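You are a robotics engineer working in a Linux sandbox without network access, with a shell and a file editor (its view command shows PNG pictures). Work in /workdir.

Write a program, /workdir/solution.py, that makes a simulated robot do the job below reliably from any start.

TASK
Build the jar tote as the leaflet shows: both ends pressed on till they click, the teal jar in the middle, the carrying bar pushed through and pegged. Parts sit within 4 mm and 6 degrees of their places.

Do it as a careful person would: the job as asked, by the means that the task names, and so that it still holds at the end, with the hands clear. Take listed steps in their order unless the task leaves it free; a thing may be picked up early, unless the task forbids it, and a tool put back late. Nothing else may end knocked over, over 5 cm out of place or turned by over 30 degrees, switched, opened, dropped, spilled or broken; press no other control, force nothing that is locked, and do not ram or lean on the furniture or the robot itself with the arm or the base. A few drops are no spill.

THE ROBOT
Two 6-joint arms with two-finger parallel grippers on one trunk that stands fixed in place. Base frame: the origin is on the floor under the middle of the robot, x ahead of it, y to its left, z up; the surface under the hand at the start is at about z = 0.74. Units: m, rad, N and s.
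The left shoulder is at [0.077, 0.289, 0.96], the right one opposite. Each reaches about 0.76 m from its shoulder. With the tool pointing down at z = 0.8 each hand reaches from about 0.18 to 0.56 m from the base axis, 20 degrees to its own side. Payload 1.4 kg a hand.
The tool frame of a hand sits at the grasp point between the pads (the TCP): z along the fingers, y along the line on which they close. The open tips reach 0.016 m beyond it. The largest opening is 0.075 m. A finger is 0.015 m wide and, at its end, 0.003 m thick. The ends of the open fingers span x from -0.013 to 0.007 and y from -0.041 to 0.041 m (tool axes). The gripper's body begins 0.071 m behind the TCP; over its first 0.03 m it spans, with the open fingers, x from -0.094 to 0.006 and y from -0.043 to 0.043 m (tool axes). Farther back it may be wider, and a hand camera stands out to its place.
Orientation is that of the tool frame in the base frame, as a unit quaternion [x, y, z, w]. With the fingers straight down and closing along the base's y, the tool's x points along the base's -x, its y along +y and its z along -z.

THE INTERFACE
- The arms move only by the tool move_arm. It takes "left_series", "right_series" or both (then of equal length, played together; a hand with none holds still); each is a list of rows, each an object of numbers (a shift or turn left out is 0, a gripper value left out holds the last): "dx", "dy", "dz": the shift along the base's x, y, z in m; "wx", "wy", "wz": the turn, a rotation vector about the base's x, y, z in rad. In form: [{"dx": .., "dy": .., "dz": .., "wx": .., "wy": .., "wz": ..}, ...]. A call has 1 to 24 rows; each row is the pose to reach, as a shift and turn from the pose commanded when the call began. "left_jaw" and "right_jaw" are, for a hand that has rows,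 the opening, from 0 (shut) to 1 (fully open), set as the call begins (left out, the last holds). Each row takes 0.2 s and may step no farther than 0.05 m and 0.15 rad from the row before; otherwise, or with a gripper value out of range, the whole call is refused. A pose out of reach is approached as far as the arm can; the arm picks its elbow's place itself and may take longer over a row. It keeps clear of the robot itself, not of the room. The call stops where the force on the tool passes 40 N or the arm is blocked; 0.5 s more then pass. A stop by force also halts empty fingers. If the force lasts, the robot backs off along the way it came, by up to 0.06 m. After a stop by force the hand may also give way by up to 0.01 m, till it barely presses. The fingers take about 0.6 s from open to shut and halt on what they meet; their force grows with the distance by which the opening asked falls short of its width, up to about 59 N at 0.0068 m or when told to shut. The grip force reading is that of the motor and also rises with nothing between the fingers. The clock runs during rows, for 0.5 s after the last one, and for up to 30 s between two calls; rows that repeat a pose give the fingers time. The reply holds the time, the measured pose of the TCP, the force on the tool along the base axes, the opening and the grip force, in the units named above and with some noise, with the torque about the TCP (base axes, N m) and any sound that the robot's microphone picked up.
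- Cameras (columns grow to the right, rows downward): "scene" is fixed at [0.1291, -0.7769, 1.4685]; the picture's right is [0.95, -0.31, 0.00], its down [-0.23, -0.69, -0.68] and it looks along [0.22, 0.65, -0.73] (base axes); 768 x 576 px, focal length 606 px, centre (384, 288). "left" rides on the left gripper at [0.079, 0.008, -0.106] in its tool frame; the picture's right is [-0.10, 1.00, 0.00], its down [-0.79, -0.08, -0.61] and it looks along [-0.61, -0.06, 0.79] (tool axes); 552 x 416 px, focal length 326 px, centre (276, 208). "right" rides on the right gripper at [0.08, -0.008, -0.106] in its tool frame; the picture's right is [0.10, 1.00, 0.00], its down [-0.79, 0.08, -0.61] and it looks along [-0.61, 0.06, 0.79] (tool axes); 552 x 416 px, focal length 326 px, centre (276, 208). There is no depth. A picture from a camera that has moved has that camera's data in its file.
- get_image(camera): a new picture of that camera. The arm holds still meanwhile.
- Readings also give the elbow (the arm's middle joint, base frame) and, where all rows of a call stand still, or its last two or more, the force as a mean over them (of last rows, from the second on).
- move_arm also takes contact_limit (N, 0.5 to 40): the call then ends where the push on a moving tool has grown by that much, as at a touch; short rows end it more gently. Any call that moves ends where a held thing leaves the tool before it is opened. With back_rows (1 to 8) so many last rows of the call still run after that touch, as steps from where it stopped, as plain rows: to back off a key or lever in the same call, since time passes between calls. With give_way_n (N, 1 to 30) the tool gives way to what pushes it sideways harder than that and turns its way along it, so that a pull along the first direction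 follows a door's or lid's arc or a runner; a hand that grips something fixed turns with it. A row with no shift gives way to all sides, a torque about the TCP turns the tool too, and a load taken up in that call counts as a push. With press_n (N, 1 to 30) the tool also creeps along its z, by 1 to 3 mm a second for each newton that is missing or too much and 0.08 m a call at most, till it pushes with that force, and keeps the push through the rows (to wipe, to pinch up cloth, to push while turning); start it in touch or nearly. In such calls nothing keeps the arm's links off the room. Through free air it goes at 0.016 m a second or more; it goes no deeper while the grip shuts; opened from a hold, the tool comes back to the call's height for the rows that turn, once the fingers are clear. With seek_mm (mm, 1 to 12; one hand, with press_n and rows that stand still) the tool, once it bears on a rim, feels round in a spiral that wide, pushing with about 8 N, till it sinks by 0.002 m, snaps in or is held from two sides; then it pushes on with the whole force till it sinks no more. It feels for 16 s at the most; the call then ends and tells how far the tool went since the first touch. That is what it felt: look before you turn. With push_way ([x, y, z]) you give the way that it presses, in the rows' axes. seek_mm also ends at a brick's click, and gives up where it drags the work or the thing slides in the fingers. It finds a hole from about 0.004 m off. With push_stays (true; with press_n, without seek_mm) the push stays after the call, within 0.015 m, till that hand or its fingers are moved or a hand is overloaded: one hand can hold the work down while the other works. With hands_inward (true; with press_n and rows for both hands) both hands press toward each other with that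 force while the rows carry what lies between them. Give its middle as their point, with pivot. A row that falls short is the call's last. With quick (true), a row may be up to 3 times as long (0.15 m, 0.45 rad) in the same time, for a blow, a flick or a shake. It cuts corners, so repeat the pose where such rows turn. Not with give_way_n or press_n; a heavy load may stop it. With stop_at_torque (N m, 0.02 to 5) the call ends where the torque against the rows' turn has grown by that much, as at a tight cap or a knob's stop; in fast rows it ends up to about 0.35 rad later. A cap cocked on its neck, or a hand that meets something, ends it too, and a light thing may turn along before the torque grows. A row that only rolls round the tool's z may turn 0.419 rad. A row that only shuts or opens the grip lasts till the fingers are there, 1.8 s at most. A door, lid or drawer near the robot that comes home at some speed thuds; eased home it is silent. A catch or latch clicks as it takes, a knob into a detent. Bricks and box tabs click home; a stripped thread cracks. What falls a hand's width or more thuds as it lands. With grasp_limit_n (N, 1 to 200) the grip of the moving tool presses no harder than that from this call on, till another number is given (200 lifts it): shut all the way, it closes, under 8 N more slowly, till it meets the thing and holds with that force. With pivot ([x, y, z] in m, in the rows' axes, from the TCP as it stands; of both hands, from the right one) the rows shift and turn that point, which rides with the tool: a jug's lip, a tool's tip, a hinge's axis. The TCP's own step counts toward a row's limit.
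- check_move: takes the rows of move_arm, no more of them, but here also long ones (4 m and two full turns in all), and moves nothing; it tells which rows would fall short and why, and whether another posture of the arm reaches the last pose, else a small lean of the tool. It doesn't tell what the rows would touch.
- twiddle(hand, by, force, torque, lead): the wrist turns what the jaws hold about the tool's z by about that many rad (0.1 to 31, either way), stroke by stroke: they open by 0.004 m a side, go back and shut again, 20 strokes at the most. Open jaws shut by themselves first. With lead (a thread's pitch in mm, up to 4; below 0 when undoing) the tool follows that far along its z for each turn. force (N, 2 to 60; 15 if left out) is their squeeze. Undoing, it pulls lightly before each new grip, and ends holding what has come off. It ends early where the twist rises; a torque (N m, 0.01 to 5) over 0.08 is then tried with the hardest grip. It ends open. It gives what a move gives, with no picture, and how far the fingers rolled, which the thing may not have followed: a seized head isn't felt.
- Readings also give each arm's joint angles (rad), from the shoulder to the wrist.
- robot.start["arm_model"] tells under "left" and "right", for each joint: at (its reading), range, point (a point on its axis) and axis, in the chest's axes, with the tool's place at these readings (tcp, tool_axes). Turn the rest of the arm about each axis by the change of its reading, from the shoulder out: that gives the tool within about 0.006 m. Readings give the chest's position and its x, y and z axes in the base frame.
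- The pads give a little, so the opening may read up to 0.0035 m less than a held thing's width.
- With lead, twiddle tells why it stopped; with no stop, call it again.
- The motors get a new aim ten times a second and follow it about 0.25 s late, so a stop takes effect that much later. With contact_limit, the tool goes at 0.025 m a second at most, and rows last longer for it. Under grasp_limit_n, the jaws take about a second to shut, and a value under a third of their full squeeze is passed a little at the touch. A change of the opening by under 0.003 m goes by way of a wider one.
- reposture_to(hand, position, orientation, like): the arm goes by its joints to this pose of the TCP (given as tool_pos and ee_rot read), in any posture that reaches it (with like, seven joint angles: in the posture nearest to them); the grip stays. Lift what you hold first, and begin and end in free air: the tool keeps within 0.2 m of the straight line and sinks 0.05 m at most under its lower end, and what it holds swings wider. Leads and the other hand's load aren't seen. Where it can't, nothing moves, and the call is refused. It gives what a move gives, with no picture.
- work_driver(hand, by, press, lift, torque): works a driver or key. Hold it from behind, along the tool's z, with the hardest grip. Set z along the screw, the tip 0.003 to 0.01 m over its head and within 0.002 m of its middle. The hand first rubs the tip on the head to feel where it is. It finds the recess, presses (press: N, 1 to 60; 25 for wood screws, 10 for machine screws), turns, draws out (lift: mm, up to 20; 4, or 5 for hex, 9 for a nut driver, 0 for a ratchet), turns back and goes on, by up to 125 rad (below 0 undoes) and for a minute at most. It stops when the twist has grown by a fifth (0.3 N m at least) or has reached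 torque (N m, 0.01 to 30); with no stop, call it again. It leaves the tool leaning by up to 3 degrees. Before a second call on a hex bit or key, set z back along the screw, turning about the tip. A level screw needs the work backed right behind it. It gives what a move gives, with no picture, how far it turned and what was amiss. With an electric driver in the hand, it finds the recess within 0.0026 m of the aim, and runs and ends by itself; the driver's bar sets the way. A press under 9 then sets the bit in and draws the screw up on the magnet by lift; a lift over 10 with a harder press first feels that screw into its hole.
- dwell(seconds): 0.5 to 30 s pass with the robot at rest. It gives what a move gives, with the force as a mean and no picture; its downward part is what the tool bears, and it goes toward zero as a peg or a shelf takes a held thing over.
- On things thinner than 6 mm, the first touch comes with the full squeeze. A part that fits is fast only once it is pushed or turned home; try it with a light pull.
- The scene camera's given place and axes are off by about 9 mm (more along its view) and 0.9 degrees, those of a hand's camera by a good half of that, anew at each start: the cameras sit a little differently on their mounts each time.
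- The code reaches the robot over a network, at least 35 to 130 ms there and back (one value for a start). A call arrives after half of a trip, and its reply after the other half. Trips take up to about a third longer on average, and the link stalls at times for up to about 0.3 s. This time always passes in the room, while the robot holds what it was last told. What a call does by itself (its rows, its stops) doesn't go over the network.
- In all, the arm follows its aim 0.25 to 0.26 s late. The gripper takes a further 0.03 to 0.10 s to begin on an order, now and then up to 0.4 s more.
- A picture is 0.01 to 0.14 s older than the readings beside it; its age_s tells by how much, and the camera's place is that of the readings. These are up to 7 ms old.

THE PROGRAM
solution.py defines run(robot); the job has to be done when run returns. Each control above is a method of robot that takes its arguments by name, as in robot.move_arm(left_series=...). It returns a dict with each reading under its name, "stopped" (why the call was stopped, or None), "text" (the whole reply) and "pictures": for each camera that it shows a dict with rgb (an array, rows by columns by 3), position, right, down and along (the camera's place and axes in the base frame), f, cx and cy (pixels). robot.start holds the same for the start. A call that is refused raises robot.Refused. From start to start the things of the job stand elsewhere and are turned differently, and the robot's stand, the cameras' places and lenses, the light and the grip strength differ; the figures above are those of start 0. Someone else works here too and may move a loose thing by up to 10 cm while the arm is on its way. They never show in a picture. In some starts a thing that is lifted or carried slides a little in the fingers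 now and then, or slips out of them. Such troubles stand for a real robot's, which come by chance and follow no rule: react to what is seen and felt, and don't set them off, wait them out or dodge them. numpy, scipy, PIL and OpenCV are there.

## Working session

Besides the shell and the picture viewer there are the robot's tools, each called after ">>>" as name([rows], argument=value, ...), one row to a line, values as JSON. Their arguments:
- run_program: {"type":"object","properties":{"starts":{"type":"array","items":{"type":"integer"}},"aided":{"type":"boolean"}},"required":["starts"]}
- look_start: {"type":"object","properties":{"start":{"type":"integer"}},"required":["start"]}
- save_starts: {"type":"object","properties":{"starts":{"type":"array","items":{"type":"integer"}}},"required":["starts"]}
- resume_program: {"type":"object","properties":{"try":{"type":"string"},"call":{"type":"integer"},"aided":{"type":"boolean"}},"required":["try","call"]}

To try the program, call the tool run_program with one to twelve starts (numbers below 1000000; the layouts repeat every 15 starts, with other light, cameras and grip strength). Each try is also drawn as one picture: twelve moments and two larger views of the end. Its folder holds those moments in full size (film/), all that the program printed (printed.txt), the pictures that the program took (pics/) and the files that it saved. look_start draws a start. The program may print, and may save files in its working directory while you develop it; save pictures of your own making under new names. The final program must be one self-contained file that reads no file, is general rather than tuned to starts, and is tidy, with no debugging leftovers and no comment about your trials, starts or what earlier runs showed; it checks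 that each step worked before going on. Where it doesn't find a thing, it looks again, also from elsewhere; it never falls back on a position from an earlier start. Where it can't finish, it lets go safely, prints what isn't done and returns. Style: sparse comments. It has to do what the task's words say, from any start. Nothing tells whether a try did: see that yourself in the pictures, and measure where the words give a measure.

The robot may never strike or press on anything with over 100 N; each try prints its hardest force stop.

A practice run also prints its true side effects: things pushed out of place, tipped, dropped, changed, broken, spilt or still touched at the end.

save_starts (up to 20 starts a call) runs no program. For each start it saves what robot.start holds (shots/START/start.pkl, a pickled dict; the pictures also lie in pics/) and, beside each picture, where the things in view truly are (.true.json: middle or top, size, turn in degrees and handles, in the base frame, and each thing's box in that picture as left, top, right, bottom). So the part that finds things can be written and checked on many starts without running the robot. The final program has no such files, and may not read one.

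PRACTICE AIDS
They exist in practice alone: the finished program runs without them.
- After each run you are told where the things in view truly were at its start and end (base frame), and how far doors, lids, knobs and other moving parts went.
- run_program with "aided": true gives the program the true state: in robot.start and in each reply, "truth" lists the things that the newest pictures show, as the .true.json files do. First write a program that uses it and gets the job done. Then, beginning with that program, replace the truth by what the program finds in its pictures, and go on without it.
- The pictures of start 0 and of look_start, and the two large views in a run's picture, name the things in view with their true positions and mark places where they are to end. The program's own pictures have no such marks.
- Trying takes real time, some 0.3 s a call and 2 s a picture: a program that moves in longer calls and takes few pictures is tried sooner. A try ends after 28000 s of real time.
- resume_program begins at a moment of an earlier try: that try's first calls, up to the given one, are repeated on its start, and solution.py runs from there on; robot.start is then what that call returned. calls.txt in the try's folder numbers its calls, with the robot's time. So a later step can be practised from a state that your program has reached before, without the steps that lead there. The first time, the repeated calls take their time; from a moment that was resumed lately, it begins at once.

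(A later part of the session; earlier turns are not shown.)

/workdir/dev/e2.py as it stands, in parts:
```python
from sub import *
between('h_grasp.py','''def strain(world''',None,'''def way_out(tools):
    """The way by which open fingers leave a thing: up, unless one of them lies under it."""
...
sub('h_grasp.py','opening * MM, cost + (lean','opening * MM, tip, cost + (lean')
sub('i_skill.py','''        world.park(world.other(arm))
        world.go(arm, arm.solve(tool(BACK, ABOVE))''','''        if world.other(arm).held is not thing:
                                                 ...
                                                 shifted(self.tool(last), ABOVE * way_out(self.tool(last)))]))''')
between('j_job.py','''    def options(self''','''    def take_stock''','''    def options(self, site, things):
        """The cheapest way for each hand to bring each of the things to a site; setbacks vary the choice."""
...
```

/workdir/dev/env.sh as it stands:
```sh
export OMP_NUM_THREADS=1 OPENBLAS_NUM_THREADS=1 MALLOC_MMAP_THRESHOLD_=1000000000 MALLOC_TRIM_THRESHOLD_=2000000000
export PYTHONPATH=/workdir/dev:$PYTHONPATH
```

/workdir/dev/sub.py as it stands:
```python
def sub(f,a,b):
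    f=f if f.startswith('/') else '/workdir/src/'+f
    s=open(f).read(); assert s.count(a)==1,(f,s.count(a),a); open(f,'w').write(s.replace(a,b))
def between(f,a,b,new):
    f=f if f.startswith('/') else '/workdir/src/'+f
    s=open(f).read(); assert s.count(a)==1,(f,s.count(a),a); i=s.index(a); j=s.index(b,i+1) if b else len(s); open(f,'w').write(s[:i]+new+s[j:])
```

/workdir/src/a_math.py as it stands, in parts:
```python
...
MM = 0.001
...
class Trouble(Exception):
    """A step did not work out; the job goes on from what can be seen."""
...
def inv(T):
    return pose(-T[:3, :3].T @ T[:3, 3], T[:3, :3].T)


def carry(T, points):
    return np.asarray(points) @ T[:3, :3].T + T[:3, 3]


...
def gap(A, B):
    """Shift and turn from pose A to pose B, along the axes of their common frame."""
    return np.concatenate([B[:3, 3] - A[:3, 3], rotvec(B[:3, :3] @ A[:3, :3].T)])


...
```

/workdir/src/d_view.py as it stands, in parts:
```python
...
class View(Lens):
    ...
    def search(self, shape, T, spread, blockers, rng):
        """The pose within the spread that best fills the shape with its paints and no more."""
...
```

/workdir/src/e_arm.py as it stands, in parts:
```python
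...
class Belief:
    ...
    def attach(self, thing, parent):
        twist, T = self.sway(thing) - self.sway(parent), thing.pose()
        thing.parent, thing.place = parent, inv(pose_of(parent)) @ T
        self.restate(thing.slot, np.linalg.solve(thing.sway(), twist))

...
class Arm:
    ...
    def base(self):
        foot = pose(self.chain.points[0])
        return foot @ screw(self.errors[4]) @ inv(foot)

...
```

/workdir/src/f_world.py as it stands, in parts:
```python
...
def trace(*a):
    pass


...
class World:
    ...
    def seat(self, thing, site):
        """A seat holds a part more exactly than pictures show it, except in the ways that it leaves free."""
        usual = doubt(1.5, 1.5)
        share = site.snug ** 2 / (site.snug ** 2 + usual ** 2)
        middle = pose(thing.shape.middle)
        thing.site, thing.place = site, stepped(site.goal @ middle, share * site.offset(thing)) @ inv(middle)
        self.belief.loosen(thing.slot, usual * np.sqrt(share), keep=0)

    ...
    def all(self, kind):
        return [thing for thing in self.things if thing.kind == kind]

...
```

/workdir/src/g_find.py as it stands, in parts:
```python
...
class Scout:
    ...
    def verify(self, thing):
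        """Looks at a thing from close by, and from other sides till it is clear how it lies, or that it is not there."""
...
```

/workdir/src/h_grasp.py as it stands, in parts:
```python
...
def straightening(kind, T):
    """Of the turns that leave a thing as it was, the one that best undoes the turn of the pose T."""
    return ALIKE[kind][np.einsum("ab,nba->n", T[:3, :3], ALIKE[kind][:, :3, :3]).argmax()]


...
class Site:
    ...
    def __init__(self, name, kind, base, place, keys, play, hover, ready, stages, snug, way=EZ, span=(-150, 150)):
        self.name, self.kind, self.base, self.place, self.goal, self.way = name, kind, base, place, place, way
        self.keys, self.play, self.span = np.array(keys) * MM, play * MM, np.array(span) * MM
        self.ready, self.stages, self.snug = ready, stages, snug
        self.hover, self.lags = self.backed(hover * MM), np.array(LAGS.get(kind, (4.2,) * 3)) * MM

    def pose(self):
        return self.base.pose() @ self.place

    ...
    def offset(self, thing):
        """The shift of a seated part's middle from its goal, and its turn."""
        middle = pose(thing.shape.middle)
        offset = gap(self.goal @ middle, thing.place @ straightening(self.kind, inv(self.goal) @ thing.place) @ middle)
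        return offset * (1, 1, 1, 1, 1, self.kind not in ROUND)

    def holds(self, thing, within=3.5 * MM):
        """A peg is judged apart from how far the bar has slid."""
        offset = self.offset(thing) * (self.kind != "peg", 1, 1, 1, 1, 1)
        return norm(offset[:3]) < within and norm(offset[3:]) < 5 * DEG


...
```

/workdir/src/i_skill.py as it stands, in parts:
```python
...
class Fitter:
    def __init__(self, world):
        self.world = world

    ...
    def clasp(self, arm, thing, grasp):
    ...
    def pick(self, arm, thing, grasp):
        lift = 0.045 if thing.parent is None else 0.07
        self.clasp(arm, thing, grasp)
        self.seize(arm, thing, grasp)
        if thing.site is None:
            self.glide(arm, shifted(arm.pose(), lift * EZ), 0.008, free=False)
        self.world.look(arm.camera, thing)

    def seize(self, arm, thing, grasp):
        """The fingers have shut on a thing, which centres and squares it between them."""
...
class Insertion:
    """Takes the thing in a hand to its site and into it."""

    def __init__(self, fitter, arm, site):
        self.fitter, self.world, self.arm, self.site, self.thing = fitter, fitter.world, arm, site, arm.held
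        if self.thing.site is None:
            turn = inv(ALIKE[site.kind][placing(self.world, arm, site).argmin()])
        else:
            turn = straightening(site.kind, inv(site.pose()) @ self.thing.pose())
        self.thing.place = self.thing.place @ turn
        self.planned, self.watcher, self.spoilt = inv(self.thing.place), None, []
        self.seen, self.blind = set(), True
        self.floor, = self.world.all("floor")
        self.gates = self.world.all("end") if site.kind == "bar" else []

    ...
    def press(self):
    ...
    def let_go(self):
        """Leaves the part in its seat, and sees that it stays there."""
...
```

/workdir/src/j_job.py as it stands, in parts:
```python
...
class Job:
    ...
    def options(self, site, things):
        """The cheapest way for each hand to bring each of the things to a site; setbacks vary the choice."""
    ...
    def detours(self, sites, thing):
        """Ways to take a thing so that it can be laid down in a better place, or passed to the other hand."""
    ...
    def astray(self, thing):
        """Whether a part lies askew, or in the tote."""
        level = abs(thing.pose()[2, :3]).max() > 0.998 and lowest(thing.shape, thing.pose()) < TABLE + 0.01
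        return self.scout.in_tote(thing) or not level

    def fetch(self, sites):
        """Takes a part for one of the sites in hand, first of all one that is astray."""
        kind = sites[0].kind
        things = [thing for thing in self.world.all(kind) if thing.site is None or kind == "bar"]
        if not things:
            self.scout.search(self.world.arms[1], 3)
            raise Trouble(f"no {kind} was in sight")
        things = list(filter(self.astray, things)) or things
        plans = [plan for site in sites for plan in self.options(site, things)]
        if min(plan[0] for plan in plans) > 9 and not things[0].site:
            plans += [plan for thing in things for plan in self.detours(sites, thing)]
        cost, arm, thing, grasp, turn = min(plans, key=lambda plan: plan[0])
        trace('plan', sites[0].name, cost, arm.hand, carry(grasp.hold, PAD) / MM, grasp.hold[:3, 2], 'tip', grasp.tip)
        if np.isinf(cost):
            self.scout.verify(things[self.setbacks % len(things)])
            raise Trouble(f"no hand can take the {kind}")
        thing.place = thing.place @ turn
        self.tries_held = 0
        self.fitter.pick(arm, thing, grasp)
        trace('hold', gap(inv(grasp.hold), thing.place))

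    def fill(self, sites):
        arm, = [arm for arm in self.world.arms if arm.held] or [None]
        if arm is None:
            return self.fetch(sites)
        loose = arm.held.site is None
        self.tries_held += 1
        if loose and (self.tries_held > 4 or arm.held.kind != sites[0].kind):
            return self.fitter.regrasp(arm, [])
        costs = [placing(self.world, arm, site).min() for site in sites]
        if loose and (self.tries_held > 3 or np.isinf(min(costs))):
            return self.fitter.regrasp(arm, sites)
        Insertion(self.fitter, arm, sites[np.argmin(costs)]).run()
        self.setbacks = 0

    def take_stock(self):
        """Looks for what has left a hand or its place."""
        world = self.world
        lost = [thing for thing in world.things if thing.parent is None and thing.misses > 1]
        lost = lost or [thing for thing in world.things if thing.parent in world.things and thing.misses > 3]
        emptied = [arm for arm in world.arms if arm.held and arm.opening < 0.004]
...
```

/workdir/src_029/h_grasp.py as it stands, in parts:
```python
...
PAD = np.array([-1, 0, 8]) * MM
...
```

```bash
cd /workdir/dev; . ./env.sh; cat > ed23.py <<'EOF'
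from sub import *
sub('h_grasp.py','''        self.ready, self.stages, self.snug = ready, stages, snug
''','''        self.ready, self.stages, self.snug, self.floor = ready, stages, snug, base.parent or base
''')
sub('h_grasp.py','''        """The shift of a seated part's middle from its goal, and its turn."""
        middle = pose(thing.shape.middle)
        offset = gap(self.goal @ middle, thing.place @ straightening(self.kind, inv(self.goal) @ thing.place) @ middle)
''','''        """The shift of a part's middle from its goal, and its turn."""
        middle, place = pose(thing.shape.middle), inv(self.floor.pose()) @ thing.pose()
        offset = gap(self.goal @ middle, place @ straightening(self.kind, inv(self.goal) @ place) @ middle)
''')
sub('i_skill.py','''    def __init__(self, fitter, arm, site):
        self.fitter, self.world, self.arm, self.site, self.thing = fitter, fitter.world, arm, site, arm.held
        if self.thing.site is None:
''','''    def __init__(self, fitter, arm, site, arrived=False):
        self.fitter, self.world, self.arm, self.site, self.thing = fitter, fitter.world, arm, site, arm.held
        if self.thing.site is None and not arrived:
''')
sub('i_skill.py','''        self.seen, self.blind = set(), True
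        self.floor, = self.world.all("floor")
''','''        self.seen, self.blind, self.floor = set(), True, site.floor
''')
between('j_job.py','    def fetch(self, sites):','    def fill(self','''    def fetch(self, sites):
        """Takes a part for one of the sites in hand, first of all one that is astray."""
        kind = sites[0].kind
        things = [thing for thing in self.world.all(kind) if thing.site is None or kind == "bar"]
        if not things:
            self.scout.search(self.world.arms[1], 3)
            raise Trouble(f"no {kind} was in sight")
        things = list(filter(self.astray, things)) or things
        for site, thing in itertools.product(sites, things):
            if thing.site is None and site.holds(thing, 3 * MM):
                return self.adopt(site, thing)
        plans = [plan for site in sites for plan in self.options(site, things)]
        if min(plan[0] for plan in plans) > 9 and not things[0].site:
            plans += [plan for thing in things for plan in self.detours(sites, thing)]
        self.fitter.pick(*self.choose(plans, things))

    def choose(self, plans, things):
        cost, arm, thing, grasp, turn = min(plans, key=lambda plan: plan[0])
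        trace('plan', thing.kind, cost, arm.hand, carry(grasp.hold, PAD) / MM, grasp.hold[:3, 2], 'tip', grasp.tip)
        if np.isinf(cost):
            self.scout.verify(things[self.setbacks % len(things)])
            raise Trouble(f"no hand can take the {thing.kind}")
        thing.place = thing.place @ turn
        self.tries_held = 0
        return arm, thing, grasp

    def adopt(self, site, thing):
        """A part that fell into its seat stays there, as a pull might lift the floor. An end is still pressed home."""
        trace('adopt', site.name, site.offset(thing))
        if thing.kind != "end":
            self.world.belief.attach(thing, site.floor)
            return self.world.seat(thing, site)
        arm, thing, grasp = self.choose(self.options(site, [thing]), [thing])
        self.fitter.clasp(arm, thing, grasp)
        self.fitter.seize(arm, thing, grasp)
        insertion = Insertion(self.fitter, arm, site, arrived=True)
        with suppress(Trouble):
            insertion.press()
        insertion.let_go()

''')
EOF
python ed23.py && python build.py && cat > plan.json <<'EOF'
{"301": ["end", 1, 1], "300": ["end", 1, 1], "285": ["end", 0, 1], "286": ["slat", 0, 1], "287": ["slat", 2, 1], "288": ["slat", 3, 1], "289": ["jar", 0, 1], "290": ["teal jar", 0, 1], "291": ["bar", 0, 1], "292": ["bar", 0, 1], "293": ["peg", 0, 1], "284": ["peg", 1, 1]}
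EOF
df -h /workdir | tail -1
```

```text
2723 lines
/dev/vda        252G  3.3G   78G   5% /
```

>>> run_program(starts=[301,300,285,286,287,288,289,290,291,292,293,284], aided=true)

```text
start 301: the program ran to its end; ended at 342 s after 160 calls; force stops 0; side effects: none; picture: runs/050_start301/film.png
truly, at the start (base frame, m): tote floor middle [0.439, -0.076, 0.751], turned -82.0 degrees; turned peg middle [0.328, -0.275, 0.766], turned 73.0 degrees; turned peg middle [0.282, -0.466, 0.766], turned -100.0 degrees; side slat middle [0.576, -0.059, 0.754], turned -89.0 degrees; side slat middle [0.62, -0.039, 0.754], turned -92.0 degrees; side slat middle [0.294, 0.154, 0.754], turned 87.0 degrees; side slat middle [0.353, 0.271, 0.754], turned 94.0 degrees; painted jar middle [0.592, -0.336, 0.77], turned 25.0 degrees; painted jar middle [0.329, -0.33, 0.77], turned 2.0 degrees; painted jar middle [0.484, -0.337, 0.77], turned 36.0 degrees; carrying bar middle [0.463, -0.24, 0.748], turned 1.0 degrees; tote end middle [0.517, 0.255, 0.833], turned -53.0 degrees; tote end middle [0.559, 0.199, 0.833], turned -53.0 degrees; slotted stand middle [0.538, 0.227, 0.758], turned -53.0 degrees; peg block middle [0.345, -0.405, 0.754], turned -90.0 degrees
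truly, at the end (base frame, m): tote floor middle [0.44, -0.076, 0.751], turned -82.0 degrees; turned peg middle [0.328, -0.275, 0.766], turned 73.0 degrees; turned peg middle [0.282, -0.466, 0.766], turned -100.0 degrees; side slat middle [0.576, -0.059, 0.754], turned -89.0 degrees; side slat middle [0.62, -0.039, 0.754], turned -92.0 degrees; side slat middle [0.294, 0.154, 0.754], turned 87.0 degrees; side slat middle [0.353, 0.271, 0.754], turned 94.0 degrees; painted jar middle [0.592, -0.336, 0.77], turned 25.0 degrees; painted jar middle [0.329, -0.33, 0.77], turned 2.0 degrees; painted jar middle [0.484, -0.337, 0.77], turned 36.0 degrees; carrying bar middle [0.463, -0.24, 0.748], turned 1.0 degrees; tote end middle [0.424, 0.038, 0.838], turned -82.0 degrees; tote end middle [0.455, -0.19, 0.838], turned -82.0 degrees; peg block middle [0.345, -0.405, 0.754], turned -90.0 degrees; small pink t-shirt middle [0.422, -0.606, 0.766]; slotted stand middle [0.538, 0.227, 0.758], turned -53.0 degrees
76 TROUBLE dev drop
107 TROUBLE no hand can take the end
114 TROUBLE no hand can take the end
120 TROUBLE no hand can take the end
127 TROUBLE no hand can take the end
134 TROUBLE no hand can take the end
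140 TROUBLE no hand can take the end
145 TROUBLE no hand can take the end
150 TROUBLE no hand can take the end
152 UNDONE ['end', 'lower slat', 'lower slat', 'upper slat', 'upper slat', 'jar', 'teal jar', 'jar',  troubles 9 MB 155

start 300: the program ran to its end; ended at 281 s after 144 calls; force stops 0; side effects: none; picture: runs/050_start300/film.png
truly, at the start (base frame, m): tote floor middle [0.384, -0.024, 0.751], turned -91.0 degrees; turned peg middle [0.24, -0.507, 0.766], turned 113.0 degrees; turned peg middle [0.31, -0.492, 0.766], turned 152.0 degrees; side slat middle [0.481, -0.038, 0.754], turned -93.0 degrees; side slat middle [0.293, 0.004, 0.754], turned -90.0 degrees; side slat middle [0.396, 0.268, 0.754], turned 96.0 degrees; painted jar middle [0.447, -0.324, 0.77], turned -41.0 degrees; painted jar middle [0.257, -0.313, 0.77], turned 3.0 degrees; painted jar middle [0.33, -0.315, 0.77], turned -101.0 degrees; carrying bar middle [0.402, -0.235, 0.748], turned -5.0 degrees; tote end middle [0.519, 0.258, 0.833], turned -99.0 degrees; tote end middle [0.508, 0.189, 0.833], turned -99.0 degrees; peg block middle [0.295, -0.405, 0.754], turned -90.0 degrees; small pink t-shirt middle [0.372, -0.606, 0.766]; slotted stand middle [0.513, 0.224, 0.758], turned -99.0 degrees; leaflet middle [0.713, 0.013, 0.873], turned -87.0 degrees
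truly, at the end (base frame, m): tote floor middle [0.383, -0.025, 0.751], turned -91.0 degrees; turned peg middle [0.24, -0.507, 0.766], turned 113.0 degrees; turned peg middle [0.31, -0.492, 0.766], turned 152.0 degrees; side slat middle [0.481, -0.038, 0.754], turned -93.0 degrees; side slat middle [0.293, 0.004, 0.754], turned -90.0 degrees; side slat middle [0.397, 0.267, 0.754], turned 96.0 degrees; painted jar middle [0.447, -0.324, 0.77], turned -41.0 degrees; painted jar middle [0.257, -0.313, 0.77], turned 3.0 degrees; painted jar middle [0.33, -0.315, 0.77], turned -101.0 degrees; carrying bar middle [0.402, -0.235, 0.748], turned -5.0 degrees; tote end middle [0.385, 0.09, 0.838], turned 89.0 degrees; tote end middle [0.382, -0.14, 0.838], turned -91.0 degrees; peg block middle [0.295, -0.405, 0.754], turned -90.0 degrees; small pink t-shirt middle [0.372, -0.606, 0.766]; slotted stand middle [0.513, 0.224, 0.758], turned -99.0 degrees
68 TROUBLE dev drop
87 TROUBLE no hand can take the end
136 UNDONE ['lower slat', 'lower slat', 'upper slat', 'upper slat', 'jar', 'teal jar', 'jar', "bar's  troubles 2 MB 209

start 285: the program ran to its end; ended at 263 s after 129 calls; force stops 0; side effects: none; picture: runs/050_start285/film.png
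truly, at the start (base frame, m): tote floor middle [0.384, -0.024, 0.751], turned -91.0 degrees; turned peg middle [0.24, -0.507, 0.766], turned 113.0 degrees; turned peg middle [0.31, -0.492, 0.766], turned 152.0 degrees; side slat middle [0.481, -0.038, 0.754], turned -93.0 degrees; side slat middle [0.293, 0.004, 0.754], turned -90.0 degrees; side slat middle [0.237, 0.205, 0.754], turned -94.0 degrees; side slat middle [0.396, 0.268, 0.754], turned 96.0 degrees; painted jar middle [0.447, -0.324, 0.77], turned -41.0 degrees; painted jar middle [0.257, -0.313, 0.77], turned 3.0 degrees; painted jar middle [0.33, -0.315, 0.77], turned -101.0 degrees; carrying bar middle [0.402, -0.235, 0.748], turned -5.0 degrees; tote end middle [0.519, 0.258, 0.833], turned -99.0 degrees; tote end middle [0.508, 0.189, 0.833], turned -99.0 degrees; peg block middle [0.295, -0.405, 0.754], turned -90.0 degrees; small pink t-shirt middle [0.372, -0.606, 0.766]; slotted stand middle [0.513, 0.224, 0.758], turned -99.0 degrees
truly, at the end (base frame, m): tote floor middle [0.384, -0.024, 0.751], turned -91.0 degrees; turned peg middle [0.24, -0.507, 0.766], turned 113.0 degrees; turned peg middle [0.31, -0.492, 0.766], turned 152.0 degrees; side slat middle [0.481, -0.038, 0.754], turned -93.0 degrees; side slat middle [0.293, 0.004, 0.754], turned -90.0 degrees; side slat middle [0.237, 0.205, 0.754], turned -94.0 degrees; side slat middle [0.396, 0.268, 0.754], turned 96.0 degrees; painted jar middle [0.447, -0.324, 0.77], turned -41.0 degrees; painted jar middle [0.257, -0.313, 0.77], turned 3.0 degrees; painted jar middle [0.33, -0.315, 0.77], turned -101.0 degrees; carrying bar middle [0.402, -0.235, 0.748], turned -5.0 degrees; tote end middle [0.519, 0.258, 0.833], turned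 -99.0 degrees; tote end middle [0.382, -0.139, 0.838], turned 89.0 degrees; peg block middle [0.295, -0.405, 0.754], turned -90.0 degrees; small pink t-shirt middle [0.372, -0.606, 0.766]; slotted stand middle [0.513, 0.224, 0.758], turned -99.0 degrees
40 TROUBLE dev drop
121 UNDONE ['end', 'lower slat', 'lower slat', 'upper slat', 'upper slat', 'jar', 'teal jar', 'jar',  troubles 1 MB 200

start 286: the program ran to its end; ended at 661 s after 286 calls; force stops 0; side effects: none; picture: runs/050_start286/film.png
truly, at the start (base frame, m): tote floor middle [0.439, -0.076, 0.751], turned -82.0 degrees; turned peg middle [0.328, -0.275, 0.766], turned 73.0 degrees; turned peg middle [0.282, -0.466, 0.766], turned -100.0 degrees; side slat middle [0.576, -0.059, 0.754], turned -89.0 degrees; side slat middle [0.62, -0.039, 0.754], turned -92.0 degrees; side slat middle [0.294, 0.154, 0.754], turned 87.0 degrees; side slat middle [0.353, 0.271, 0.754], turned 94.0 degrees; painted jar middle [0.592, -0.336, 0.77], turned 25.0 degrees; painted jar middle [0.329, -0.33, 0.77], turned 2.0 degrees; painted jar middle [0.484, -0.337, 0.77], turned 36.0 degrees; carrying bar middle [0.463, -0.24, 0.748], turned 1.0 degrees; tote end middle [0.517, 0.255, 0.833], turned -53.0 degrees; tote end middle [0.559, 0.199, 0.833], turned -53.0 degrees; peg block middle [0.345, -0.405, 0.754], turned -90.0 degrees; slotted stand middle [0.538, 0.227, 0.758], turned -53.0 degrees
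truly, at the end (base frame, m): tote floor middle [0.439, -0.076, 0.751], turned -82.0 degrees; turned peg middle [0.328, -0.275, 0.766], turned 73.0 degrees; turned peg middle [0.282, -0.466, 0.766], turned -100.0 degrees; side slat middle [0.576, -0.059, 0.754], turned -89.0 degrees; side slat middle [0.62, -0.039, 0.754], turned -92.0 degrees; side slat middle [0.482, -0.071, 0.78], turned 98.0 degrees; side slat middle [0.396, -0.082, 0.78], turned -82.0 degrees; painted jar middle [0.592, -0.336, 0.77], turned 25.0 degrees; painted jar middle [0.329, -0.33, 0.77], turned 2.0 degrees; painted jar middle [0.484, -0.337, 0.77], turned 36.0 degrees; carrying bar middle [0.463, -0.24, 0.748], turned 1.0 degrees; tote end middle [0.456, -0.19, 0.838], turned -82.0 degrees; tote end middle [0.423, 0.038, 0.838], turned -82.0 degrees; peg block middle [0.345, -0.405, 0.754], turned -90.0 degrees; small pink t-shirt middle [0.422, -0.606, 0.766]; slotted stand middle [0.538, 0.228, 0.758], turned -53.0 degrees
114 TROUBLE dev drop
278 UNDONE ['lower slat', 'upper slat', 'upper slat', 'jar', 'teal jar', 'jar', "bar's first end", 'p troubles 1 MB 162

start 287: the program ran to its end; ended at 814 s after 347 calls; force stops 0; side effects: none; picture: runs/050_start287/film.png
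truly, at the start (base frame, m): tote floor middle [0.411, -0.065, 0.751], turned -98.0 degrees; turned peg middle [0.264, -0.322, 0.766], turned 137.0 degrees; turned peg middle [0.299, -0.486, 0.766], turned 41.0 degrees; side slat middle [0.526, -0.049, 0.754], turned -81.0 degrees; side slat middle [0.597, -0.046, 0.754], turned -86.0 degrees; side slat middle [0.279, 0.177, 0.754], turned -92.0 degrees; side slat middle [0.421, 0.22, 0.754], turned -83.0 degrees; painted jar middle [0.506, -0.341, 0.77], turned 32.0 degrees; painted jar middle [0.321, -0.298, 0.77], turned 6.0 degrees; painted jar middle [0.421, -0.304, 0.77], turned -2.0 degrees; carrying bar middle [0.464, -0.24, 0.748], turned 0.0 degrees; tote end middle [0.53, 0.246, 0.833], turned -72.0 degrees; tote end middle [0.552, 0.179, 0.833], turned -72.0 degrees; slotted stand middle [0.541, 0.213, 0.758], turned -72.0 degrees; peg block middle [0.345, -0.405, 0.754], turned -90.0 degrees
truly, at the end (base frame, m): tote floor middle [0.411, -0.065, 0.751], turned -98.0 degrees; turned peg middle [0.264, -0.322, 0.766], turned 137.0 degrees; turned peg middle [0.299, -0.486, 0.766], turned 41.0 degrees; side slat middle [0.453, -0.071, 0.78], turned -98.0 degrees; side slat middle [0.453, -0.072, 0.808], turned -98.0 degrees; side slat middle [0.368, -0.059, 0.78], turned -98.0 degrees; side slat middle [0.368, -0.056, 0.825], turned -97.0 degrees; painted jar middle [0.506, -0.341, 0.77], turned 32.0 degrees; painted jar middle [0.321, -0.298, 0.77], turned 6.0 degrees; painted jar middle [0.421, -0.304, 0.77], turned -2.0 degrees; carrying bar middle [0.464, -0.24, 0.748], turned 0.0 degrees; tote end middle [0.426, 0.049, 0.838], turned -98.0 degrees; tote end middle [0.395, -0.179, 0.838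], turned -98.0 degrees; peg block middle [0.345, -0.405, 0.754], turned -90.0 degrees; small pink t-shirt middle [0.422, -0.606, 0.766]; slotted stand middle [0.541, 0.213, 0.758], turned -72.0 degrees
171 TROUBLE dev drop
339 UNDONE ['upper slat', 'jar', 'teal jar', 'jar', "bar's first end", 'peg', 'peg', 'lower slat'] troubles 1 MB 165

start 288: the program ran to its end; ended at 947 s after 433 calls; force stops 0; side effects: none; picture: runs/050_start288/film.png
truly, at the start (base frame, m): tote floor middle [0.454, -0.069, 0.751], turned -87.0 degrees; turned peg middle [0.329, -0.458, 0.766], turned 49.0 degrees; turned peg middle [0.348, -0.393, 0.772], turned 9.0 degrees; side slat middle [0.555, -0.078, 0.754], turned -86.0 degrees; side slat middle [0.599, -0.042, 0.754], turned -87.0 degrees; side slat middle [0.326, 0.135, 0.754], turned 102.0 degrees; side slat middle [0.532, 0.343, 0.754], turned -14.0 degrees; painted jar middle [0.561, -0.305, 0.77], turned 49.0 degrees; painted jar middle [0.331, -0.308, 0.77], turned -32.0 degrees; painted jar middle [0.445, -0.321, 0.77], turned 31.0 degrees; carrying bar middle [0.418, -0.243, 0.748], turned 1.0 degrees; tote end middle [0.555, 0.226, 0.833], turned -107.0 degrees; tote end middle [0.534, 0.16, 0.833], turned -107.0 degrees; slotted stand middle [0.545, 0.193, 0.758], turned -107.0 degrees; peg block middle [0.322, -0.397, 0.754], turned -81.0 degrees
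truly, at the end (base frame, m): tote floor middle [0.452, -0.07, 0.751], turned -87.0 degrees; turned peg middle [0.329, -0.458, 0.766], turned 49.0 degrees; turned peg middle [0.348, -0.393, 0.772], turned 9.0 degrees; side slat middle [0.495, -0.067, 0.78], turned -87.0 degrees; side slat middle [0.495, -0.067, 0.808], turned -87.0 degrees; side slat middle [0.409, -0.071, 0.78], turned 93.0 degrees; side slat middle [0.409, -0.071, 0.808], turned -87.0 degrees; painted jar middle [0.561, -0.305, 0.77], turned 49.0 degrees; painted jar middle [0.331, -0.308, 0.77], turned -32.0 degrees; painted jar middle [0.445, -0.321, 0.77], turned 31.0 degrees; carrying bar middle [0.418, -0.243, 0.748], turned 1.0 degrees; tote end middle [0.447, 0.045, 0.838], turned -87.0 degrees; tote end middle [0.457, -0.185, 0.838], turned -87.0 degrees; peg block middle [0.322, -0.397, 0.754], turned -81.0 degrees; small pink t-shirt middle [0.422, -0.606, 0.766]; slotted stand middle [0.543, 0.189, 0.758], turned -107.0 degrees
219 TROUBLE dev drop
318 TROUBLE no hand can take the slat
425 UNDONE ['jar', 'teal jar', 'jar', "bar's first end", 'peg', 'peg'] troubles 2 MB 225

start 289: the program ran to its end; ended at 1794 s after 753 calls; force stops 0; side effects: none; picture: runs/050_start289/film.png
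truly, at the start (base frame, m): tote floor middle [0.384, 0.016, 0.751], turned -128.0 degrees; turned peg middle [0.266, -0.309, 0.766], turned 137.0 degrees; turned peg middle [0.273, -0.195, 0.766], turned 57.0 degrees; side slat middle [0.551, 0.039, 0.754], turned -83.0 degrees; side slat middle [0.596, 0.052, 0.754], turned -90.0 degrees; side slat middle [0.301, 0.316, 0.754], turned -82.0 degrees; side slat middle [0.417, 0.303, 0.754], turned -93.0 degrees; painted jar middle [0.51, -0.255, 0.77], turned -29.0 degrees; painted jar middle [0.327, -0.214, 0.77], turned -10.0 degrees; painted jar middle [0.406, -0.233, 0.77], turned -2.0 degrees; carrying bar middle [0.45, -0.146, 0.748], turned -1.0 degrees; tote end middle [0.521, 0.389, 0.833], turned -92.0 degrees; tote end middle [0.519, 0.319, 0.833], turned -92.0 degrees; peg block middle [0.345, -0.305, 0.754], turned -90.0 degrees; slotted stand middle [0.52, 0.354, 0.758], turned -92.0 degrees
truly, at the end (base frame, m): tote floor middle [0.358, 0.055, 0.751], turned -113.0 degrees; turned peg middle [0.266, -0.309, 0.766], turned 137.0 degrees; turned peg middle [0.273, -0.195, 0.766], turned 57.0 degrees; side slat middle [0.397, 0.038, 0.808], turned -113.0 degrees; side slat middle [0.318, 0.071, 0.808], turned 67.0 degrees; side slat middle [0.398, 0.037, 0.78], turned -113.0 degrees; side slat middle [0.319, 0.072, 0.78], turned 67.0 degrees; painted jar middle [0.386, 0.119, 0.782], turned -31.0 degrees; painted jar middle [0.327, -0.214, 0.77], turned -10.0 degrees; painted jar middle [0.449, -0.008, 0.77], turned -105.0 degrees; carrying bar middle [0.45, -0.146, 0.748], turned -1.0 degrees; tote end middle [0.403, 0.161, 0.838], turned -113.0 degrees; tote end middle [0.314, -0.051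, 0.838], turned -113.0 degrees; small pink t-shirt middle [0.422, -0.506, 0.766]; peg block middle [0.345, -0.305, 0.754], turned -90.0 degrees; slotted stand middle [0.52, 0.354, 0.758], turned -92.0 degrees
217 TROUBLE dev drop
336 TROUBLE something is in the jar's way
348 TROUBLE something is in the jar's way
554 TROUBLE no jar was in sight
665 TROUBLE no jar was in sight
697 TROUBLE something is in the jar's way
703 TROUBLE something is in the jar's way
729 TROUBLE something is in the jar's way
735 TROUBLE something is in the jar's way
745 UNDONE ['jar', 'teal jar', 'jar', "bar's first end", 'peg', 'peg'] troubles 9 MB 237

start 290: the program ran to its end; ended at 2261 s after 1022 calls; force stops 0; side effects: none; picture: runs/050_start290/film.png
truly, at the start (base frame, m): tote floor middle [0.443, 0.0, 0.751], turned 85.0 degrees; turned peg middle [0.26, -0.102, 0.766], turned -31.0 degrees; turned peg middle [0.326, -0.102, 0.766], turned -88.0 degrees; side slat middle [0.547, -0.019, 0.754], turned -91.0 degrees; side slat middle [0.593, 0.04, 0.754], turned -86.0 degrees; side slat middle [0.32, 0.291, 0.754], turned -90.0 degrees; side slat middle [0.354, 0.331, 0.754], turned 92.0 degrees; painted jar middle [0.517, -0.261, 0.77], turned 152.0 degrees; painted jar middle [0.317, -0.278, 0.77], turned 114.0 degrees; painted jar middle [0.43, -0.247, 0.77], turned -84.0 degrees; carrying bar middle [0.477, -0.174, 0.748], turned -2.0 degrees; tote end middle [0.503, 0.318, 0.833], turned -102.0 degrees; tote end middle [0.488, 0.25, 0.833], turned -102.0 degrees; slotted stand middle [0.496, 0.284, 0.758], turned -102.0 degrees; peg block middle [0.345, -0.355, 0.754], turned -90.0 degrees
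truly, at the end (base frame, m): tote floor middle [0.443, 0.0, 0.751], turned 85.0 degrees; turned peg middle [0.26, -0.102, 0.766], turned -31.0 degrees; side slat middle [0.487, -0.004, 0.808], turned -95.0 degrees; side slat middle [0.486, -0.004, 0.78], turned 85.0 degrees; painted jar middle [0.517, -0.261, 0.77], turned 152.0 degrees; carrying bar middle [0.477, -0.174, 0.748], turned -2.0 degrees; tote end middle [0.433, -0.115, 0.838], turned 85.0 degrees; tote end middle [0.454, 0.114, 0.838], turned -95.0 degrees; peg block middle [0.345, -0.355, 0.754], turned -90.0 degrees; slotted stand middle [0.496, 0.284, 0.758], turned -102.0 degrees; small pink t-shirt middle [0.422, -0.556, 0.766]
252 TROUBLE dev drop
424 TROUBLE no teal jar was in sight
508 TROUBLE no teal jar was in sight
592 TROUBLE no teal jar was in sight
676 TROUBLE no teal jar was in sight
760 TROUBLE no teal jar was in sight
844 TROUBLE no teal jar was in sight
928 TROUBLE no teal jar was in sight
1013 TROUBLE no teal jar was in sight
1014 UNDONE ['teal jar', 'jar', "bar's first end", 'peg', 'peg'] troubles 9 MB 147

start 291: the program ran to its end; ended at 785 s after 396 calls; force stops 0; side effects: none; picture: runs/050_start291/film.png
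truly, at the start (base frame, m): tote floor middle [0.411, -0.039, 0.751], turned -88.0 degrees; turned peg middle [0.303, -0.434, 0.772], turned -88.0 degrees; turned peg middle [0.276, -0.116, 0.766], turned -175.0 degrees; side slat middle [0.515, -0.064, 0.754], turned -88.0 degrees; side slat middle [0.585, -0.037, 0.754], turned -94.0 degrees; side slat middle [0.292, 0.061, 0.754], turned -82.0 degrees; side slat middle [0.431, 0.275, 0.754], turned 103.0 degrees; painted jar middle [0.524, -0.344, 0.77], turned 28.0 degrees; painted jar middle [0.297, -0.328, 0.77], turned 0.0 degrees; painted jar middle [0.388, -0.311, 0.77], turned 3.0 degrees; carrying bar middle [0.436, -0.241, 0.748], turned 1.0 degrees; tote end middle [0.579, 0.259, 0.833], turned -102.0 degrees; tote end middle [0.564, 0.19, 0.833], turned -102.0 degrees; slotted stand middle [0.572, 0.225, 0.758], turned -102.0 degrees; peg block middle [0.321, -0.41, 0.754], turned -103.0 degrees; leaflet middle [0.734, -0.134, 0.873], turned -85.0 degrees
truly, at the end (base frame, m): tote floor middle [0.41, -0.039, 0.751], turned -88.0 degrees; turned peg middle [0.303, -0.434, 0.772], turned -88.0 degrees; side slat middle [0.453, -0.038, 0.78], turned -88.0 degrees; side slat middle [0.454, -0.037, 0.808], turned -88.0 degrees; side slat middle [0.367, -0.04, 0.78], turned -88.0 degrees; side slat middle [0.367, -0.04, 0.808], turned -88.0 degrees; painted jar middle [0.408, 0.029, 0.782], turned 167.0 degrees; painted jar middle [0.411, -0.038, 0.782], turned -101.0 degrees; carrying bar middle [0.405, 0.077, 0.897], turned 92.0 degrees; tote end middle [0.406, 0.076, 0.838], turned -88.0 degrees; tote end middle [0.414, -0.154, 0.838], turned -88.0 degrees; peg block middle [0.321, -0.41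, 0.754], turned -103.0 degrees; small pink t-shirt middle [0.422, -0.606, 0.766]; slotted stand middle [0.572, 0.225, 0.758], turned -102.0 degrees
316 TROUBLE dev drop
388 UNDONE ['bar', 'peg', 'peg'] troubles 1 MB 233

start 292: the program ran to its end; ended at 884 s after 459 calls; force stops 0; side effects: none; picture: runs/050_start292/film.png
truly, at the start (base frame, m): tote floor middle [0.368, 0.015, 0.751], turned -88.0 degrees; turned peg middle [0.39, -0.306, 0.766], turned 72.0 degrees; turned peg middle [0.213, -0.256, 0.766], turned 147.0 degrees; side slat middle [0.591, -0.016, 0.754], turned -82.0 degrees; side slat middle [0.527, 0.064, 0.754], turned -83.0 degrees; side slat middle [0.246, 0.156, 0.754], turned -94.0 degrees; side slat middle [0.305, 0.392, 0.754], turned 98.0 degrees; painted jar middle [0.535, -0.219, 0.77], turned 97.0 degrees; painted jar middle [0.28, -0.214, 0.77], turned -10.0 degrees; painted jar middle [0.444, -0.239, 0.77], turned -130.0 degrees; carrying bar middle [0.398, -0.147, 0.748], turned 0.0 degrees; tote end middle [0.427, 0.333, 0.833], turned -79.0 degrees; tote end middle [0.441, 0.264, 0.833], turned -79.0 degrees; slotted stand middle [0.434, 0.299, 0.758], turned -79.0 degrees; peg block middle [0.295, -0.305, 0.754], turned -90.0 degrees
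truly, at the end (base frame, m): tote floor middle [0.369, 0.015, 0.751], turned -88.0 degrees; turned peg middle [0.213, -0.256, 0.766], turned 147.0 degrees; side slat middle [0.412, 0.017, 0.808], turned -88.0 degrees; side slat middle [0.412, 0.016, 0.78], turned -88.0 degrees; side slat middle [0.326, 0.014, 0.808], turned -88.0 degrees; side slat middle [0.325, 0.013, 0.78], turned -88.0 degrees; painted jar middle [0.366, 0.084, 0.782], turned -108.0 degrees; painted jar middle [0.37, 0.017, 0.782], turned -134.0 degrees; painted jar middle [0.371, -0.052, 0.782], turned 7.0 degrees; carrying bar middle [0.372, -0.103, 0.897], turned 92.0 degrees; tote end middle [0.365, 0.13, 0.838], turned 92.0 degrees; tote end middle [0.372, -0.1, 0.838], turned -88.0 degrees; small pink t-shirt middle [0.374, -0.506, 0.764]; slotted stand middle [0.434, 0.299, 0.758], turned -79.0 degrees; peg block middle [0.293, -0.306, 0.754], turned -90.0 degrees
193 TROUBLE the right arm was stopped: stopped in row 8 (right hand): the held thing left the tool; th
327 TROUBLE dev drop
349 TROUBLE no hand can take the bar
362 TROUBLE no hand can take the bar
383 TROUBLE the right arm was stopped: stopped in row 1 (right hand): the held thing left the tool; th
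451 UNDONE ['bar', 'peg', 'peg'] troubles 5 MB 221

start 293: the program ran to its end; ended at 2687 s after 1153 calls; force stops 1, the hardest at 42 N; side effects: tt peg block was pushed out of place; ys tee0 was pushed out of place; tt bar is still touched; picture: runs/050_start293/film.png
truly, at the start (base frame, m): tote floor middle [0.434, -0.069, 0.751], turned -87.0 degrees; turned peg middle [0.262, -0.386, 0.766], turned 23.0 degrees; turned peg middle [0.313, -0.175, 0.766], turned 57.0 degrees; side slat middle [0.542, -0.076, 0.754], turned 90.0 degrees; side slat middle [0.605, -0.067, 0.754], turned -87.0 degrees; side slat middle [0.276, 0.215, 0.754], turned -89.0 degrees; side slat middle [0.5, 0.33, 0.754], turned -177.0 degrees; painted jar middle [0.508, -0.329, 0.77], turned 102.0 degrees; painted jar middle [0.285, -0.311, 0.77], turned -35.0 degrees; painted jar middle [0.37, -0.313, 0.77], turned -27.0 degrees; carrying bar middle [0.45, -0.245, 0.748], turned 0.0 degrees; tote end middle [0.531, 0.201, 0.833], turned -106.0 degrees; tote end middle [0.512, 0.134, 0.833], turned -106.0 degrees; slotted stand middle [0.521, 0.168, 0.758], turned -106.0 degrees; peg block middle [0.345, -0.405, 0.754], turned -90.0 degrees
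truly, at the end (base frame, m): tote floor middle [0.309, -0.006, 0.751], turned 97.0 degrees; turned peg middle [0.35, 0.156, 0.747], turned 143.0 degrees; turned peg middle [0.332, -0.17, 0.921], turned -28.0 degrees; side slat middle [0.267, -0.011, 0.78], turned -83.0 degrees; side slat middle [0.267, -0.011, 0.808], turned 97.0 degrees; side slat middle [0.352, -0.002, 0.78], turned 97.0 degrees; side slat middle [0.353, -0.002, 0.808], turned -83.0 degrees; painted jar middle [0.319, -0.075, 0.782], turned 54.0 degrees; painted jar middle [0.311, -0.007, 0.782], turned 107.0 degrees; painted jar middle [0.303, 0.06, 0.782], turned -8.0 degrees; carrying bar middle [0.309, -0.045, 0.882], turned 100.0 degrees; tote end middle [0.323, -0.12, 0.838], turned 97.0 degrees; tote end middle [0.296, 0.108, 0.838], turned 97.0 degrees; slotted stand middle [0.52, 0.166, 0.758], turned -106.0 degrees
422 TROUBLE dev drop
726 TROUBLE the left arm was stopped: out of reach
742 TROUBLE the bar is not where it was
745 TROUBLE the bar is not where it was
988 TROUBLE the floor is not where it was
1027 TROUBLE the floor is not in sight
1063 TROUBLE the floor is not in sight
1101 TROUBLE the floor is not in sight
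1138 TROUBLE the floor is not in sight
1145 TROUBLE the right arm was stopped: stopped in row 5 (right hand): the force on the tool passed its
1145 UNDONE ["bar's first end", 'peg', 'peg', 'lower slat', 'upper slat'] troubles 9 MB 239

start 284: the program ran to its end; ended at 3656 s after 1577 calls; force stops 0; side effects: none; picture: runs/050_start284/film.png
truly, at the start (base frame, m): tote floor middle [0.422, -0.08, 0.751], turned -90.0 degrees; turned peg middle [0.35, -0.337, 0.766], turned 25.0 degrees; turned peg middle [0.399, -0.284, 0.766], turned 71.0 degrees; side slat middle [0.304, -0.05, 0.754], turned 91.0 degrees; side slat middle [0.522, -0.068, 0.754], turned -82.0 degrees; side slat middle [0.302, 0.252, 0.754], turned -94.0 degrees; side slat middle [0.443, 0.25, 0.754], turned 100.0 degrees; painted jar middle [0.544, -0.342, 0.77], turned 20.0 degrees; painted jar middle [0.296, -0.294, 0.77], turned -91.0 degrees; painted jar middle [0.462, -0.36, 0.77], turned -34.0 degrees; carrying bar middle [0.45, -0.245, 0.748], turned 0.0 degrees; tote end middle [0.567, 0.265, 0.833], turned -86.0 degrees; tote end middle [0.572, 0.195, 0.833], turned -86.0 degrees; peg block middle [0.345, -0.405, 0.754], turned -90.0 degrees; leaflet middle [0.714, -0.1, 0.873], turned -89.0 degrees; slotted stand middle [0.57, 0.23, 0.758], turned -86.0 degrees
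truly, at the end (base frame, m): tote floor middle [0.429, -0.067, 0.751], turned -87.0 degrees; turned peg middle [0.438, -0.196, 0.91], turned 152.0 degrees; turned peg middle [0.422, 0.066, 0.91], turned 20.0 degrees; side slat middle [0.386, -0.069, 0.78], turned 93.0 degrees; side slat middle [0.472, -0.063, 0.78], turned -87.0 degrees; side slat middle [0.386, -0.07, 0.808], turned 94.0 degrees; side slat middle [0.472, -0.063, 0.808], turned 93.0 degrees; painted jar middle [0.434, -0.133, 0.782], turned -135.0 degrees; painted jar middle [0.428, -0.066, 0.782], turned -28.0 degrees; painted jar middle [0.425, 0.003, 0.782], turned 107.0 degrees; carrying bar middle [0.43, -0.064, 0.897], turned -86.0 degrees; tote end middle [0.423, 0.048, 0.838], turned -86.0 degrees; tote end middle [0.436, -0.182, 0.838], turned -86.0 degrees; peg block middle [0.345, -0.405, 0.754], turned -90.0 degrees; small pink t-shirt middle [0.422, -0.606, 0.766]; slotted stand middle [0.569, 0.229, 0.758], turned -86.0 degrees
377 TROUBLE something is in the bar's first end's way
556 TROUBLE dev drop
770 TROUBLE no peg was in sight
773 TROUBLE no hand can take the peg
1010 TROUBLE no peg was in sight
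1102 TROUBLE the left arm was stopped: out of reach
1217 TROUBLE no peg was in sight
1351 TROUBLE no peg was in sight
1460 TROUBLE no peg was in sight
1568 TROUBLE no peg was in sight
1569 UNDONE ['peg'] troubles 10 MB 237
```

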